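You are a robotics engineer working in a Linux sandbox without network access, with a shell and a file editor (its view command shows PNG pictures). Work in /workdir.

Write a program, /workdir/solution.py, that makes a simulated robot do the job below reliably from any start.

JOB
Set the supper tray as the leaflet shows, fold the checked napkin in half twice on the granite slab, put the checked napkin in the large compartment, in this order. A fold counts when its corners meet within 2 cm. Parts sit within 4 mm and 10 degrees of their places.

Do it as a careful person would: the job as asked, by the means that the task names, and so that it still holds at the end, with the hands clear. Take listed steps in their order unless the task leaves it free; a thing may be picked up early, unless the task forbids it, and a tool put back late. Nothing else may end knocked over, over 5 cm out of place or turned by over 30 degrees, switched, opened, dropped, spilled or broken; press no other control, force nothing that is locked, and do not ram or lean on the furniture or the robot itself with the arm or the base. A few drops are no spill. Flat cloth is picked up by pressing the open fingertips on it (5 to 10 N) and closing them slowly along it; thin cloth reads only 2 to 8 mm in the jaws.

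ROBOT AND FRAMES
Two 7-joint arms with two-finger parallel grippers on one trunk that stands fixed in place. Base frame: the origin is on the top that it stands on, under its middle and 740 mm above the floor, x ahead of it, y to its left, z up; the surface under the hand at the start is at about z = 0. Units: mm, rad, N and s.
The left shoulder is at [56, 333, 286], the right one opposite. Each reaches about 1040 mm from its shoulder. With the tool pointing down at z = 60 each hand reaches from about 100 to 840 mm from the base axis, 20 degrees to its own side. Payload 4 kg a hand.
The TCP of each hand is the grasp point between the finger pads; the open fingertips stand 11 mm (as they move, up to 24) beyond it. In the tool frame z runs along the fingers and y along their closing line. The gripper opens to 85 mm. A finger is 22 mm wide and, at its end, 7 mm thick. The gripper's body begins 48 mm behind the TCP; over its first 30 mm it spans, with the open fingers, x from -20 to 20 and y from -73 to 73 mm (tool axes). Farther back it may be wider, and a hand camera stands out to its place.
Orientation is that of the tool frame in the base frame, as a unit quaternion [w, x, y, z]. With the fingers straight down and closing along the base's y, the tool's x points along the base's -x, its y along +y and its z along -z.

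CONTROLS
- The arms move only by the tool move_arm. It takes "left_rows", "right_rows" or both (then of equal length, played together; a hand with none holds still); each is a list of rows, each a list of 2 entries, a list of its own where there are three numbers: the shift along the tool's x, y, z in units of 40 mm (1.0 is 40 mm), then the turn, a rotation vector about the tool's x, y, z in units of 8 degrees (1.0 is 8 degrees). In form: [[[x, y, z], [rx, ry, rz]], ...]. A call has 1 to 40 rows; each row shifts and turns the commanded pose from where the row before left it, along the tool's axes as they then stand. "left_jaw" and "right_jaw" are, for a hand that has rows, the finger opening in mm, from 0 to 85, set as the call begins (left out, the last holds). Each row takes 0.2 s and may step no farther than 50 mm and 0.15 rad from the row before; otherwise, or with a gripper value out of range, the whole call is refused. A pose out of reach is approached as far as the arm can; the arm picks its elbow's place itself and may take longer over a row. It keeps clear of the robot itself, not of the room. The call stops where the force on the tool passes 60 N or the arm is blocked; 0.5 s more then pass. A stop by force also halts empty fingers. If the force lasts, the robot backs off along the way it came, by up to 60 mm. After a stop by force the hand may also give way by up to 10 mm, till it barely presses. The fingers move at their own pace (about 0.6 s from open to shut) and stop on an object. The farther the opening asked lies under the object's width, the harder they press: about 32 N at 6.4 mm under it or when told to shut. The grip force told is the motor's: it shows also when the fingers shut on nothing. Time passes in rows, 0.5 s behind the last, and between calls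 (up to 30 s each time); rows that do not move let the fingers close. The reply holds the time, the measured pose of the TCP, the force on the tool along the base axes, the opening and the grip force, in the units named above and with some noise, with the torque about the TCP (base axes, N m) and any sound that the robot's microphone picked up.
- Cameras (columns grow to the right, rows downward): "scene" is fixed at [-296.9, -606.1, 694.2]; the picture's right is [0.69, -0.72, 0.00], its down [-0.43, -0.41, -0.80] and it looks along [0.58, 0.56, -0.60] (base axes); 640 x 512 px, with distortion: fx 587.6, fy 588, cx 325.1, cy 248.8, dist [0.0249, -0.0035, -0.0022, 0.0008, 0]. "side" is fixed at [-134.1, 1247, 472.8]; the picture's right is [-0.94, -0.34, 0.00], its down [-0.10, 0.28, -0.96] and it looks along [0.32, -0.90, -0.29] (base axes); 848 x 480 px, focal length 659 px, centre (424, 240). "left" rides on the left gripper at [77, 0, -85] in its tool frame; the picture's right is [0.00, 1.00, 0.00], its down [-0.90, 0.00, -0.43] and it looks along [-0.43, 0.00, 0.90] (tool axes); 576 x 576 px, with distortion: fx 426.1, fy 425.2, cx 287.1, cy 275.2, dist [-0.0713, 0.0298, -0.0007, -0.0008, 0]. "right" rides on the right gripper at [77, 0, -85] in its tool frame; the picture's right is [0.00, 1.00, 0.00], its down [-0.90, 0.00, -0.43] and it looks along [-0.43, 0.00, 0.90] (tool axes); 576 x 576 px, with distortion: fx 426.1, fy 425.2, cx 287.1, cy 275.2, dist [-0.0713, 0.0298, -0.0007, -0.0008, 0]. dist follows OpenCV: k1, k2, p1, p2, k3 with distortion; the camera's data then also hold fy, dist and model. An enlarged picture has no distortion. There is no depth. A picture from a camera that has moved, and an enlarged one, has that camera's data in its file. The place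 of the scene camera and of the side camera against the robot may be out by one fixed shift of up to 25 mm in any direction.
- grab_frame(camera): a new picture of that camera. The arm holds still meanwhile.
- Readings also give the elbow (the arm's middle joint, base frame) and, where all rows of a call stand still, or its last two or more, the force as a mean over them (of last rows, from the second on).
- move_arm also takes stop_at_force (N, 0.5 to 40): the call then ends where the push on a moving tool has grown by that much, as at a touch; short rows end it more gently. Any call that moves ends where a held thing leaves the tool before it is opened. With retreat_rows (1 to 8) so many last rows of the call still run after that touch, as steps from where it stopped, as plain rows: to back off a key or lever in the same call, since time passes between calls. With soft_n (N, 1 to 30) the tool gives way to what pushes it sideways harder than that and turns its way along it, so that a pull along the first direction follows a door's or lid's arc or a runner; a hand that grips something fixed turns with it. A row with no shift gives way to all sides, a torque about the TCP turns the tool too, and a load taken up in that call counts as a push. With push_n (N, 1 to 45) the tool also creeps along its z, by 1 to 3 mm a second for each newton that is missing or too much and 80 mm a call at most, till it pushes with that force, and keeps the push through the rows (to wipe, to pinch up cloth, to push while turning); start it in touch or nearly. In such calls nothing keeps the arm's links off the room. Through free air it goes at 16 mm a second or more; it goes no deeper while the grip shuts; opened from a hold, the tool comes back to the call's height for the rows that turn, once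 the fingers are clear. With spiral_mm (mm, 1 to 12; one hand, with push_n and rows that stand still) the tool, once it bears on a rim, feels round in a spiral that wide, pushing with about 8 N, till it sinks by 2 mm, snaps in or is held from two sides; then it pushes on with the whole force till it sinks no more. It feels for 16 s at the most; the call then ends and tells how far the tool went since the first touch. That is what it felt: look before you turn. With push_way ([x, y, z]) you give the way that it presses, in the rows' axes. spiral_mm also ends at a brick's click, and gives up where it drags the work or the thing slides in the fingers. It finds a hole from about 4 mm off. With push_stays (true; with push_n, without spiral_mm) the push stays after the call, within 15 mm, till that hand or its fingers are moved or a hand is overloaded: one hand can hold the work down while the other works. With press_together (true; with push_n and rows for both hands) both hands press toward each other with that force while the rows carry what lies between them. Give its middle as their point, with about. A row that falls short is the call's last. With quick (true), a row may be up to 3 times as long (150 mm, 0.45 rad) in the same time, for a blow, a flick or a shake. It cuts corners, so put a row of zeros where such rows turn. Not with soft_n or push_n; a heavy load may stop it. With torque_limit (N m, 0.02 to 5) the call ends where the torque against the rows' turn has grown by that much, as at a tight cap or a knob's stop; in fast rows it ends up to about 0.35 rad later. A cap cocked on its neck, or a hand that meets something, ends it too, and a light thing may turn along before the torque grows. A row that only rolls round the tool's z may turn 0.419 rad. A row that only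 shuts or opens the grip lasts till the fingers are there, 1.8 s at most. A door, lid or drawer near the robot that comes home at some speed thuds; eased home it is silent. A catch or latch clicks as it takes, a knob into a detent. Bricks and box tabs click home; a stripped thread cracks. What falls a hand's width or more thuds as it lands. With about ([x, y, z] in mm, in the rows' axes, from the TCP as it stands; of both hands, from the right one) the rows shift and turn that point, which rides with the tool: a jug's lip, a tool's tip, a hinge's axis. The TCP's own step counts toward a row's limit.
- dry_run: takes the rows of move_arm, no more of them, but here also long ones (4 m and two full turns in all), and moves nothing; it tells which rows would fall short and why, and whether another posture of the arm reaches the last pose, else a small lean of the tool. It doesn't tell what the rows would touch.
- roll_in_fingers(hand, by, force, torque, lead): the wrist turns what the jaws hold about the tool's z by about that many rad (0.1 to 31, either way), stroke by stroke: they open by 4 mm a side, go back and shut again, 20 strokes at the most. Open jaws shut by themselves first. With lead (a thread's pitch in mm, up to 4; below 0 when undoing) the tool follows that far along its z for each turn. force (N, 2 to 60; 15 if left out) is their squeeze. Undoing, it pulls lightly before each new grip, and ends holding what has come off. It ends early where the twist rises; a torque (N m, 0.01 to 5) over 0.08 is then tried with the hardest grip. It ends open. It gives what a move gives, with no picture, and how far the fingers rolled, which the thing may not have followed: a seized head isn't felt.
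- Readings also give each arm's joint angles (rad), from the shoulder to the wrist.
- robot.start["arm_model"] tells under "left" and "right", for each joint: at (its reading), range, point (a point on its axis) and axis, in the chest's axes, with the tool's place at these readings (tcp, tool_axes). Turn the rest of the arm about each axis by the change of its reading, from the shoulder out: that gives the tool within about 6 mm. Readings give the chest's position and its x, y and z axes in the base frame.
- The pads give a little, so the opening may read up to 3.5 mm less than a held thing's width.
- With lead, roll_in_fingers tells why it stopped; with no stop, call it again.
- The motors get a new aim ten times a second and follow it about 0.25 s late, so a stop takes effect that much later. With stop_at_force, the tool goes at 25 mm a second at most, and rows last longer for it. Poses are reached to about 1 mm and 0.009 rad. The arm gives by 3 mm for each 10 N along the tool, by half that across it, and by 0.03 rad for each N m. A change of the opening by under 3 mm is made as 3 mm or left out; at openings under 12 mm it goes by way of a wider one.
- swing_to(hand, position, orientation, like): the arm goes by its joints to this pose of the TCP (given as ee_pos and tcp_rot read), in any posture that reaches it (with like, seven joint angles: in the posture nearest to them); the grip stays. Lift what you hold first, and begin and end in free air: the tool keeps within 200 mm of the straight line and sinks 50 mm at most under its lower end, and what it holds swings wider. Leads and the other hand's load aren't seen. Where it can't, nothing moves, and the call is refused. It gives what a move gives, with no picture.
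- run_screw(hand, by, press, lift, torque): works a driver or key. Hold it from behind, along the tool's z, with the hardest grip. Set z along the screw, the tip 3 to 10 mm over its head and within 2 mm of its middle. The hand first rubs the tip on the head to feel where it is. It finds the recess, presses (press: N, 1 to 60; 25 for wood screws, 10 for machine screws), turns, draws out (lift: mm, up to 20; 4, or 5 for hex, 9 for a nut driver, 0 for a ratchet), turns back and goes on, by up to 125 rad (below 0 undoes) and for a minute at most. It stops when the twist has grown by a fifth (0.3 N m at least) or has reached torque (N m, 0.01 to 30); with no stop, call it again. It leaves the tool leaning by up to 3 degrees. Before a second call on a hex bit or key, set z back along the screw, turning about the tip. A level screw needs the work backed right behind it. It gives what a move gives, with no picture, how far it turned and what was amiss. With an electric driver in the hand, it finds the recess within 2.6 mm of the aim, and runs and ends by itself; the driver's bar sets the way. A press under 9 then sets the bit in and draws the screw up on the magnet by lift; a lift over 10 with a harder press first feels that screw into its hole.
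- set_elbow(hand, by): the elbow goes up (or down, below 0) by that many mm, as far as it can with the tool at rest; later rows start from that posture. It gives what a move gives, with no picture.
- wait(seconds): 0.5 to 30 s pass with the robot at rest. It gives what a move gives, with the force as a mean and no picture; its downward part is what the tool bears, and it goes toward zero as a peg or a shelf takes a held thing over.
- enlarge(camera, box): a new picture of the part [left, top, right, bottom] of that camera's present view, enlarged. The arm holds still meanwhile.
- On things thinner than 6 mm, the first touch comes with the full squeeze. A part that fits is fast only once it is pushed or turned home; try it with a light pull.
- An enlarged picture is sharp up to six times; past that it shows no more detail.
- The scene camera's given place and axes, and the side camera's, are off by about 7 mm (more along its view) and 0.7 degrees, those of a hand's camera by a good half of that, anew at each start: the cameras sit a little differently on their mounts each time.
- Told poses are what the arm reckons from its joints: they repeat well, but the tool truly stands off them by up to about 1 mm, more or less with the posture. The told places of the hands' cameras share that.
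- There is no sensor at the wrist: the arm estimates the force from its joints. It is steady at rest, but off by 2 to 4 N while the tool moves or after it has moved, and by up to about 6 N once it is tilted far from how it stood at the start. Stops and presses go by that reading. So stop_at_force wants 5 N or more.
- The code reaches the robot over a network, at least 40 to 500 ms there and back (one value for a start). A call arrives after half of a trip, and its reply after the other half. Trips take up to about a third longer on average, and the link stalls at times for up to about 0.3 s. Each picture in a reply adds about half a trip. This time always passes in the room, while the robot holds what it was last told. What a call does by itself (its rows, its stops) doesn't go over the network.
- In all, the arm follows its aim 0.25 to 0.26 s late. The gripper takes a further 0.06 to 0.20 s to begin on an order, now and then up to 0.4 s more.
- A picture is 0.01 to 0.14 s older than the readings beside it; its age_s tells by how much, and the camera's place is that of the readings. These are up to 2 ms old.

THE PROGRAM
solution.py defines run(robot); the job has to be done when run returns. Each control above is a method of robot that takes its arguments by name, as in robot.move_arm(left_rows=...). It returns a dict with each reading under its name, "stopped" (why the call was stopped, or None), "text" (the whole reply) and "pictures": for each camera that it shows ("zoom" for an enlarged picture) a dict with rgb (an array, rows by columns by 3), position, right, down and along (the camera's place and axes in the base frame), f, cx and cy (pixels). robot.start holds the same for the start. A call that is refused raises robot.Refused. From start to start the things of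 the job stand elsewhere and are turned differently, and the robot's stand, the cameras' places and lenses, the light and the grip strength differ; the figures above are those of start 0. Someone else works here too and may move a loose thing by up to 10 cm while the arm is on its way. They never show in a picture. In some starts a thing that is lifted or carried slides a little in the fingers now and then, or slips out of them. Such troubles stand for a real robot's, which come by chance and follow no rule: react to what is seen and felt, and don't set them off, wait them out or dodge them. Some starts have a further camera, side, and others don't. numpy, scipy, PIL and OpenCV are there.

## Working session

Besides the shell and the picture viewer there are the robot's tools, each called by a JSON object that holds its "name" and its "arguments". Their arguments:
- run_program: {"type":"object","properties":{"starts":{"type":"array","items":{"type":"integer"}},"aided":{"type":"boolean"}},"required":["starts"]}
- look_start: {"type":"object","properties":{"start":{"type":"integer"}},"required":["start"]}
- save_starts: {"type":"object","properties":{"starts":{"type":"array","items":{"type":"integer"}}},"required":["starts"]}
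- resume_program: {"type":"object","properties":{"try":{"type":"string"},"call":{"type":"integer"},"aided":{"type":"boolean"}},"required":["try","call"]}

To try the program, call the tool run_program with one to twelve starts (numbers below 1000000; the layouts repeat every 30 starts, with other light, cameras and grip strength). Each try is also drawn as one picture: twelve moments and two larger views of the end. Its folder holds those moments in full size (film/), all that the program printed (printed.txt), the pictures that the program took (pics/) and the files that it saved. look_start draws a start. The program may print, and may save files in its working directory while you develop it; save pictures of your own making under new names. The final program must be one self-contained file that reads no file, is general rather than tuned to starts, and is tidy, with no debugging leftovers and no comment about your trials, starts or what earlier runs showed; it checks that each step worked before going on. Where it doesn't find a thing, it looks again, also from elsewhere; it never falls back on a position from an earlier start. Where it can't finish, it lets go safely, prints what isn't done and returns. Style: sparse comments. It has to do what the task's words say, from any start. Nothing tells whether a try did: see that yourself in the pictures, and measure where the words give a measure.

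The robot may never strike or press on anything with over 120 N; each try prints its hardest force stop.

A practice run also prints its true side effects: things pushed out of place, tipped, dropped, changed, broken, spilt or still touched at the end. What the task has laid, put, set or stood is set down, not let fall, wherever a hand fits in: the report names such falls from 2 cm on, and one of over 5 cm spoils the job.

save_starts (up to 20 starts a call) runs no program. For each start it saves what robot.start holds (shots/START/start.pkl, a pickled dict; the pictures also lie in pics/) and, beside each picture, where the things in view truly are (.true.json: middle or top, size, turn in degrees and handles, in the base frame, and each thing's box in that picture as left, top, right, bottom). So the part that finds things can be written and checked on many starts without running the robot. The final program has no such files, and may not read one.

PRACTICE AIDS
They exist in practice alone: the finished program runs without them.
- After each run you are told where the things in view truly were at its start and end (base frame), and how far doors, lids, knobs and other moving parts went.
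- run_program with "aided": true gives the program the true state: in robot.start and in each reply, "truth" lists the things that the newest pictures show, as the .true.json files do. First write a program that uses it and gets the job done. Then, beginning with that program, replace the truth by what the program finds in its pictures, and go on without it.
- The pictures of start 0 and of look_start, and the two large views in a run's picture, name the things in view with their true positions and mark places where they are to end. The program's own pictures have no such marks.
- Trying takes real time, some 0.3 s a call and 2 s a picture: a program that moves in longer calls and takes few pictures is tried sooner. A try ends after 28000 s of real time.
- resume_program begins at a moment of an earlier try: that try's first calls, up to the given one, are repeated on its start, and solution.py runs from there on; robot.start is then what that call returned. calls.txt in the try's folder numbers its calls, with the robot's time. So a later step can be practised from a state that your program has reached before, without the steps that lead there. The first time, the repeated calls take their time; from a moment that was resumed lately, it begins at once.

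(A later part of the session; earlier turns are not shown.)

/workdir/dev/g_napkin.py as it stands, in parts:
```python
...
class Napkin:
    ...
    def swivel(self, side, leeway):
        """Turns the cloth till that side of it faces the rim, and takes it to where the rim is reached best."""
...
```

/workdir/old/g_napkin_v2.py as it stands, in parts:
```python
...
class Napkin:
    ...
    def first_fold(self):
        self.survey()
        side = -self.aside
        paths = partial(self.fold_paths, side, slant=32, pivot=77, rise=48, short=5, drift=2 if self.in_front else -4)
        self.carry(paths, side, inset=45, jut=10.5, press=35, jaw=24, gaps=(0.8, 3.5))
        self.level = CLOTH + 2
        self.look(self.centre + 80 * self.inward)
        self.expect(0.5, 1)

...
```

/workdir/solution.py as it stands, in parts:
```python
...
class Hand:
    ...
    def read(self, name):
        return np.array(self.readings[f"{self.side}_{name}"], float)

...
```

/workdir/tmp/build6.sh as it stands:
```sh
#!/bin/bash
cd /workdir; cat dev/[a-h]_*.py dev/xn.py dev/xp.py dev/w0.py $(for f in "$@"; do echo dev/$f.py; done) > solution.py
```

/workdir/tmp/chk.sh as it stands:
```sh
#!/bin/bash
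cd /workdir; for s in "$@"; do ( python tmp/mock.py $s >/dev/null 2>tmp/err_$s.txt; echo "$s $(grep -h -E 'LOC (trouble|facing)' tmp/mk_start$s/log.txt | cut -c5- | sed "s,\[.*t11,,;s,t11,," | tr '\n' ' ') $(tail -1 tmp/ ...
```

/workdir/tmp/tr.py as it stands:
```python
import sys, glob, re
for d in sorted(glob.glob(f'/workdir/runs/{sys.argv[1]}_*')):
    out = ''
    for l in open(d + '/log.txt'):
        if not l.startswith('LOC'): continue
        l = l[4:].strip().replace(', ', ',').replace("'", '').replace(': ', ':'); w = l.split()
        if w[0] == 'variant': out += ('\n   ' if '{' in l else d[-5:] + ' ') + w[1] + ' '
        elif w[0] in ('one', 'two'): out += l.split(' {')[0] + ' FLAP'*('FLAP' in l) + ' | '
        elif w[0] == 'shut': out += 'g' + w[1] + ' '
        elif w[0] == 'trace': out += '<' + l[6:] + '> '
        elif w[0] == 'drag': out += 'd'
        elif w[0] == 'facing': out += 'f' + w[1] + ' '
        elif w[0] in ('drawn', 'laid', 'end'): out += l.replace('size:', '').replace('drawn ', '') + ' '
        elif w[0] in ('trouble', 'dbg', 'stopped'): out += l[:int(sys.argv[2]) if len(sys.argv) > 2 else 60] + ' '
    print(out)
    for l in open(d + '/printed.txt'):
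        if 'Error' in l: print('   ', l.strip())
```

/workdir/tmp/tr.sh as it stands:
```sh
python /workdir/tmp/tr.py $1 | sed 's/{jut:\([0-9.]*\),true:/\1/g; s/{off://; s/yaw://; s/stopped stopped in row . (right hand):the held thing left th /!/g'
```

```bash
cd /workdir; bash tmp/tr.sh 075; cd tmp; python tagm.py 075 8 200 two,end
```

```text
19107 27/0 g1.7 one [-8,2] [11,-2] t27 | g2.0 two [2,5] [4,-6] [4,6] sp 12 t44 | f-90 g2.7 end [8,-2] [-1,-5] [12,1] sp 14 t39 [2,-5],ext:88,[160,158]} 
19111 1/1 g1.7 one [-5,3] [6,1] t27 | g2.1 two [0,5] [5,-2] [4,5] sp 9 t38 | f-91 g3.1 end [5,0] [3,-9] [11,-2] sp 11 t34 [1,-5],ext:89,[162,152]} 
19169 29/2 g1.6 one [-3,5] [4,3] t26 | g1.9 two [-1,3] [4,-9] [0,-3] sp 13 t42 | f-90 g2.9 end [3,-1] [-6,-6] [1,2] sp 11 t32 [-1,-6],ext:94,[160,161]} 
19176 6/0 g1.5 one [-9,3] [4,-1] t25 | g2.1 two [-1,7] [8,-4] [7,1] sp 14 t40 | f-91 g3.2 end [7,1] [1,-8] [7,-2] sp 11 t32 [3,-5],ext:87,[161,173]} 
19205 5/1 g1.7 one [-7,-1] [14,-3] t27 | g2.0 two [4,7] [9,-4] [11,10] sp 15 t50 | f-91 g2.6 end [7,-5] [0,-12] [17,-7] sp 18 t49 [0,-4],ext:87,[159,159]} 
19239 9/2 g1.5 one [-3,1] [12,-2] t27 | g2.1 two [-29,51] [7,-5] [7,8] sp 67 t32 | f-91 g2.9 end [48,37] [1,-6] [16,-4] sp 64 t32 [-2,-3],ext:94,[161,174]} 
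19272 12/0 g1.5 one [-4,4] [4,3] t25 | g2.0 two [-1,3] [5,-8] [1,-3] sp 13 t38 | f-90 g2.8 end [4,1] [-5,-4] [2,3] sp 10 t35 [-1,-5],ext:91,[159,161]} 
19312 22/1 g1.5 one [-3,5] [1,5] t25 | g2.0 two [-2,4] [7,0] [2,3] sp 10 t38 | f-90 g2.8 end [4,1] [3,-7] [8,1] sp 9 t31 [-1,-6],ext:93,[161,165]} 
19346 26/2 g1.7 one [-4,5] [4,3] t25 | g2.0 two [1,5] [5,-4] [2,1] sp 10 t36 | f-90 g3.2 end [4,0] [-1,-6] [5,1] sp 9 t36 [1,-6],ext:94,[161,173]} 
19364 14/0 g1.6 one [-7,-1] [14,-4] t27 | g2.0 two [3,6] [7,-2] [9,12] sp 15 t51 | f-91 g3.2 end [6,-5] [2,-12] [17,-2] sp 18 t49 [0,-6],ext:90,[161,162]} 
19396 16/1 g1.6 one [-3,3] [11,-1] t27 | g2.0 two [2,4] [6,-6] [5,8] sp 14 t39 | f-91 g3.2 end [4,-5] [-2,-11] [14,-1] sp 19 t33 [5,-4],ext:88,[161,160]} 
19438 28/2 g1.6 one [-4,7] [1,4] t24 | g1.9 two [-1,4] [4,-5] [0,-3] sp 10 t54 | f-91 g2.9 end [10,-2] [6,-8] [9,0] sp 10 t33 [2,-3],ext:89,[158,160]} 
```

View /workdir/tmp/m1.png

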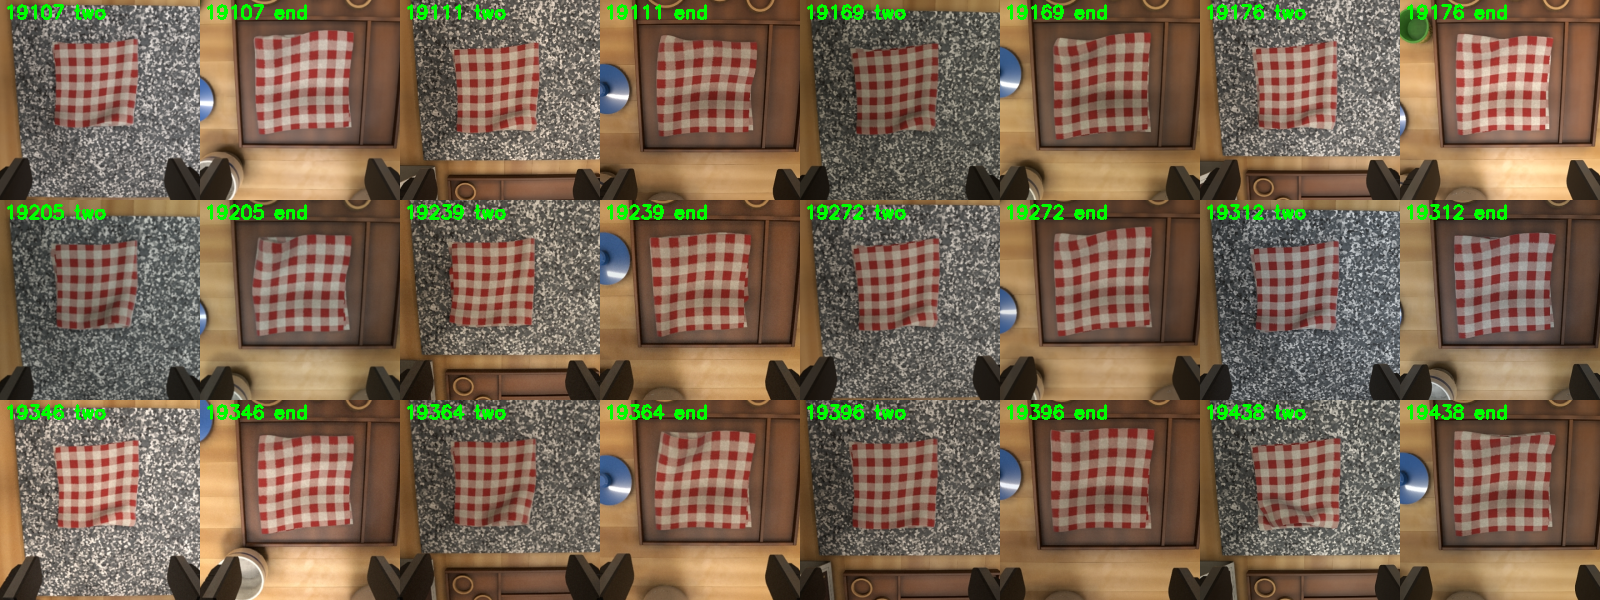

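```bash
cd /workdir && cat dev/g_napkin.py
```

```text
def tips_at(point, facing, flip, tilt=0.0):
    """Shut fingertips at a point, closing along `facing`; with a tilt the wrist goes ahead that way."""
    r = turn(way(facing + 90), tilt) @ tool(facing + flip)
    return point - TIP * r[:, 2], r


def scoop(foot, inward, jut=10, flip=90, jaw=24, deep=4):
    """The way of a finger that slips under the jutting cloth and lifts it off the slab."""
    r = tips_at(foot, heading(inward), flip, -42)[1]
    cos, sin, _ = way(42)
    low, to_tcp = 7 * sin + 0.5, jaw / 2 * (cos * inward + sin * UP) - reach_of_tips(jaw) * r[:, 2]
    marks = (-jut - 9, 60), (-jut - 9, low), (-1, low), (0, low + 9.5), (deep, low + 9.5)
    return [(at(foot + far * inward, z) + to_tcp, r) for far, z in marks]


class Napkin:
    """Folds the napkin and lays it in the tray. Each time an edge is drawn over the same rim of the slab,
    so that a finger gets under all of its layers."""

    def __init__(self, table):
        self.table, self.room = table, table.room
        self.hand = self.view = self.outline = None
        self.rim = self.inward = self.aside = self.in_front = None
        self.level = CLOTH

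    @property
    def centre(self):
        return at(self.outline.centre, 0)

    def look(self, near, distance=470):
        self.table.use(self.hand)
        for turned, farther in ((0, 0), (45, 70), (0, 140)):
            with suppress(Trouble):
                yaws = self.room.tray[2] + turned + np.arange(0, 360, 90)
                self.view = self.hand.look_at(at(near, self.level), distance + farther, yaws)
                self.outline = see_napkin(self.view, at(near, self.level))
                if self.outline and self.outline.whole:
                    return
                near = self.outline.centre if self.outline else near
        raise Trouble("the napkin wasn't seen whole")

    def expect(self, *sides):
        """Checks the outline's size against these shares of the napkin's side."""
        size = np.sort(self.outline.size)
        if np.abs(size - NAPKIN * np.array(sides)).max() > 18:
            raise Trouble(f"the napkin doesn't lie as it should, it measures {size[0]:.0f} by {size[1]:.0f} mm")

    def corner(self, *ways):
        return at(max(self.outline.corners, key=lambda corner: corner @ sum(ways)), 0)

    def edge(self, near):
        return at(self.outline.edge(near, self.inward), 0)

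    def squared(self, direction):
        """The direction of the outline's sides that is nearest to this one."""
        return way(self.outline.yaw + 90 * np.round(wrap(heading(direction) - self.outline.yaw) / 90))

    def see_rim(self, reach):
        view = copy(self.view)
        view.free = view.free.copy()
        view.hide(self.outline.points)
        self.rim, self.inward = see_rim(view, self.rim, self.inward, reach) or (self.rim, self.inward)

    def survey(self):
        """Looks at the flat napkin and picks the rim: the outer one if the arm reaches it, else the front one."""
        self.hand = self.table.nearest(self.room.slab)[0]
        self.look(self.room.slab, 520)
        self.expect(1, 1)
        far, middle = (way(self.room.tray[2] + a) for a in (0, -90 if self.hand.side == "left" else 90))
        self.in_front = self.hand.chain.stretch(scoop(self.centre - SLAB * middle - 100 * far, middle)[1]) >= 0.6
        self.inward, self.aside = (far, middle) if self.in_front else (middle, far)
        self.rim = self.centre - SLAB * self.inward
        self.see_rim(32)

    def swivel(self, side, leeway):
        """Turns the cloth till that side of it faces the rim, and takes it to where the rim is reached best."""
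        inward, yaw, length = self.inward, self.outline.yaw, self.outline.size.max()

        def strain(spot):
            poses = (scoop(spot, inward)[1], tips_at(spot + 30 * inward, 0, 0),
                     tips_at(spot + 300 * inward, heading(inward), 0, 20))
            return max(map(self.hand.chain.stretch, poses)) + norm(spot - self.rim) / 1000

        goal = min((self.rim + by * self.aside for by in np.linspace(-leeway, leeway, 9)), key=strain)
        goal, spin = goal + (length / 2 + 15) * inward, wrap(heading(-inward) - heading(self.squared(side)))
        spins = [spin, spin - 360 * np.sign(spin)] if abs(spin) > 135 else [spin]
        self.hand.drag(at(self.centre, CLOTH), goal - self.centre, [way(yaw), way(yaw + 90)], spins)
        self.look(goal, 330 + length / 2.3)

    def draw_over(self, side, inset, want, press):
        """Draws the cloth till it juts over the rim `inset` from a corner; gives that spot of the rim and the jut."""
        for left in range(4, -1, -1):
            self.see_rim(6)
            inward = self.inward
            corner, other = self.corner(-inward, side), self.corner(-inward, -side)
            grip = self.edge(corner + inset * unit(other - corner))
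            jut, spin = (self.rim - grip) @ inward, wrap(heading(inward) - heading(self.squared(inward)))
            if abs(jut - want) < 2.2 and abs(spin) < 3.2 or not left:
                return grip + jut * inward, jut
            point = self.edge((corner + other) / 2) + press * inward
            shift = (self.rim - point - turn(UP, spin) @ (grip - point)) @ inward - want
            shift = (shift + np.sign(shift)) * inward
            self.hand.drag(at(point, CLOTH), shift, [np.cross(UP, inward)], [spin])
            self.look(self.centre + shift - 30 * inward, 520 if self.outline.size.min() > 0.7 * NAPKIN else 470)

    def carry(self, paths, side, inset, jut, press, jaw, gaps, step=25, spare=()):
        """Scoops up the edge and takes it along one of `paths`; the fingers' gap tells if all layers are in them."""
        hand = self.hand
        for tries, more in enumerate((0, 2, -2, 5, 0)):
            path = hand.reach(paths(*self.draw_over(side, inset, jut + more, press)), jaw, spare)
            hand.move(path[1:2], step=15, settle=1)
            hand.move(path[2:5], step=3)
            hand.stay(jaw=0)
            if gaps[0] < hand.gap < gaps[1] + (tries > 0):
                break
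            hand.stay(jaw=jaw)
            hand.move(path[3::-1], step=6)
            hand.drag(at(self.centre, CLOTH), 25 * self.inward, [np.cross(UP, self.inward)])
            self.look(self.centre, 520)
        else:
            raise Trouble("the napkin's edge couldn't be taken")
        stop = hand.move(path[5:], step=step)
        if stop and norm(hand.pose[0] - path[-1][0]) > 20:
            raise Trouble(f"the arm was stopped with the napkin: {stop}")
        hand.stay(jaw=22)
        p, r = hand.pose
        hand.move([(p + 8 * UP - 12 * r[:, 2], r), (p + 70 * UP - 25 * r[:, 2], r)], step=25)

    def fold_paths(self, side, foot, jut, rise, short, drift, slant=0, pivot=0, over=30):
        """Ways to turn the edge over. With a slant it is peeled off slantwise, so that its other corner comes along,
        and then swung square about a pivot on the crease. short and drift allow for the bend and for creep,
        and over is the wrist's lean above the crease."""
        inward = self.inward
        start, target = self.corner(side, -inward), self.corner(side, inward)
        aside = unit(self.corner(-side, -inward) - start + self.corner(-side, inward) - target)
        sign = np.sign(np.cross(inward, aside)[2])
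        ahead, slant = sign * np.cross(aside, UP), sign * slant
        pivot = ((target + start - 2 * foot) @ ahead - short) / 2 * ahead + pivot * aside
        drift = ((target - start) @ aside + drift) * aside
        facing, skew = heading(ahead), wrap(heading(ahead) - heading(inward))
        normal = way(facing + slant)
        marks = [(28 * ahead, 0.6 * rise, 0.4 * slant, -22),
                 (60 * way(facing + slant / 2), rise, 1.1 * slant, 5 + (over - 30) / 3),
                 (pivot @ normal * normal, rise, 1.8 * slant, over)]
        for done in np.linspace(0, 1, 7):
            normal = way(facing + slant * (1 - done))
            marks.append(((1.92 + 0.08 * done) * (pivot @ normal) * normal + done * drift, 15 if done else 25,
                          2 * (slant * (1 - done) + skew), min(38, 75 - 45 * done)))
        options = []
        for flip, lean in product((90, -90), (40, 34, 28, 22)):
            path, wanted = scoop(foot, inward, jut, flip), []
            for count, (shift, height, yaw, tilt) in enumerate(marks):
                yaw += heading(inward)
                toward_leaflet = max(way(yaw - self.room.tray[2])[0], 0.1)
                tilt = min(tilt, lean / toward_leaflet) if count > 2 else tilt
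                wanted.append(tips_at(at(foot + shift, self.level + height), yaw, flip, tilt))
            wanted = subdivide(path[-1], wanted, 50, 0.25)
            eased = [self.hand.chain.eased(pose) for pose in wanted]
            cost = (40 - lean) / 30 + max(norm((a[1] - b[1])[:, 2]) for a, b in zip(wanted, eased))
            options.append((cost, path + eased))
        return options

    def lay_paths(self, foot, jut):
        """Ways to let the folded napkin hang from its loose edges and trail it into the compartment.
        The wrist leans ahead throughout, so that the free corners don't flop back onto its top."""
        chain, inward, box, options = self.hand.chain, self.inward, self.room.on_tray(COMPARTMENT), []
        offset = 0.45 * (foot - self.centre) @ np.cross(UP, -inward)
        for facing, flip, lean in product(self.room.tray[2] + np.array([90, 0, -90]), (90, -90), (28, 18, 8)):
            end = box + (67 - jut) * way(facing) + offset * way(facing + 90)
            lift = [chain.eased(tips_at(at(foot + far * inward, z), heading(-inward), flip, tilt))
                    for far, z, tilt in ((44, 60, 34), (69, 97, 25), (110, 148, 16), (130, 192, 12), (130, 255, 12))]
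            land = [chain.eased(tips_at(at(end - far * way(facing), z), facing, flip, min(tilt, lean)))
                    for far, z, tilt in ((185, 255, 12), (185, 190, 12), (140, 146, 10), (100, 108, 8), (63, 72, 8),
                                         (30, 40, 13), (9, 22, 22), (0, 14, 28))]
            if min(norm((p - chain.base)[:2]) for p, _ in subdivide(lift[-1], land, 40)) > 190:
                path = scoop(foot, inward, jut, -flip, 40, 20) + lift + land
                options.append((abs(wrap(facing - heading(-inward))) / 400 + (28 - lean) / 60, path))
        return options

    def first_fold(self):
        self.survey()
        side, (short, drift) = -self.aside, (10, 0) if self.in_front else (3, -7)
        paths = partial(self.fold_paths, side, slant=32, pivot=77, rise=48, short=short, drift=drift)
        self.carry(paths, side, inset=45, jut=10.5, press=35, jaw=24, gaps=(1.1, 1.95))
        self.level = CLOTH + 2
        self.look(self.centre + 80 * self.inward)
        self.expect(0.5, 1)

    def second_fold(self):
        side, (inset, rise, short, drift) = -self.aside, (76, 44, 5, -2) if self.in_front else (68, 52, 15, 1.5)
        self.swivel(side, 60)
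        paths = partial(self.fold_paths, side, slant=0, pivot=0, rise=rise, short=short, drift=drift)
        self.carry(paths, side, inset=inset, jut=10.5, press=48, jaw=24, gaps=(1.75, 2.5))
        self.look(self.centre + 80 * self.inward, 380)
        self.expect(0.5, 0.5)

    def put_away(self):
        self.table.find_tray(self.hand)
        self.swivel(self.inward, 80)
        self.carry(self.lay_paths, self.aside, inset=72, jut=12.5, press=48, jaw=40, gaps=(2.45, 4.2), step=16,
                   spare=("tray",))
        box = self.room.on_tray(COMPARTMENT)
        self.look(box, 330)
        self.expect(0.5, 0.5)
        if np.abs((self.outline.corners - box) @ turn(UP, self.room.tray[2]))[:, :2].max() > 108:
            raise Trouble("the napkin doesn't lie wholly in the compartment")
        if see_flap(self.view, self.outline) is not None:
            raise Trouble("a corner of the napkin has flipped back")
```

```bash
cd /workdir && cat dev/h_run.py && cat tmp/final.sh && cat dev/w10.py | head -120
```

```text
def run(robot):
    table = Table(robot)
    napkin = Napkin(table)
    steps = [("look over the table", table.get_bearings)]
    steps += [(f"set the {part.name}", partial(table.set_part, part)) for part in table.parts]
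    steps += [("check the tray", table.check), ("fold the napkin", napkin.first_fold),
              ("fold it again", napkin.second_fold), ("put it in the large compartment", napkin.put_away)]
    for done, (_, step) in enumerate(steps):
        try:
            step()
        except (Trouble, robot.Refused) as trouble:
            print(f"Stopped: {trouble}. Not done:", ", ".join(name for name, _ in steps[done:]))
            break
    else:
        print("The tray is set and the folded napkin lies in it.")
    for hand in table.hands:
        with suppress(Trouble, robot.Refused):
            hand.let_go()
            hand.park()
#!/bin/bash
cd /workdir; cat dev/[a-h]_*.py > solution.py

def brush(N, height):
    flap = see_flap(N.view, N.outline)
    out = unit(N.corner(flap - N.outline.centre) - N.centre)
    marks = (-25, 60), (-25, height), (45, height), (75, 20), (112, 24), (112, 70)
    options = [(0, [N.hand.chain.eased(tips_at(at(N.centre + far * out, z), heading(out), flip)) for far, z in marks]) for flip in (0, 180)]
    N.hand.move(N.hand.reach(options, 28, ("tray",))[1:], step=12)
def second(N, inset, **k):
    side = -N.aside
    N.swivel(side, 60)
    N.carry(partial(N.fold_paths, side, **k), side, inset=inset, jut=10.5, press=48, jaw=24, gaps=(1.75, 2.5))
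    N.look(N.centre + 80 * N.inward, 380); N.expect(0.5, 0.5)
    for height in (13, 11.5):
        if see_flap(N.view, N.outline) is None or os.environ.get('MOCK'): break
        log('LOC dbg brush'); brush(N, height); N.look(N.centre, 380); _note(N, 'two')
def run(robot):
    T = setup2(robot); N = Napkin(T); V = (start_no() // 30) % 3; log('LOC variant', '%d/%d' % (start_no() % 30, V))
    P = [dict(inset=76, rise=44, over=45), dict(inset=81, rise=46, over=45), dict(inset=76, rise=50, over=58)][V]
    try: N.first_fold(); second(N, short=6, drift=-2, **P); N.put_away()
    except Trouble as e: log('LOC trouble', e)
```

```bash
cd /workdir && python - <<'E'
p='dev/g_napkin.py'
s=open(p).read()
old='''        side, (inset, rise, short, drift) = -self.aside, (76, 44, 5, -2) if self.in_front else (68, 52, 15, 1.5)
        self.swivel(side, 60)
        paths = partial(self.fold_paths, side, slant=0, pivot=0, rise=rise, short=short, drift=drift)
'''
new='''        side = -self.aside
        inset, rise, short, drift, over = (76, 44, 5, -2, 45) if self.in_front else (68, 52, 15, 1.5, 30)
        self.swivel(side, 60)
        paths = partial(self.fold_paths, side, rise=rise, short=short, drift=drift, over=over)
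'''
assert old in s
open(p,'w').write(s.replace(old,new))
E
bash tmp/build6.sh w1 >/dev/null 2>&1; timeout 100 bash tmp/chk.sh 1 0 2>&1 | tail -8
bash tmp/final.sh && python -m py_compile solution.py && wc -l solution.py && awk 'length>120' solution.py | wc -l && mkdir -p old/v76 && cp dev/[a-h]_*.py solution.py old/v76/ && grep -n "open(\|environ\|truth\|pickle" solution.py
```

```text
0 facing -91  
1 facing -91 trouble a corner of the napkin has flipped back  
1681 solution.py
0
```

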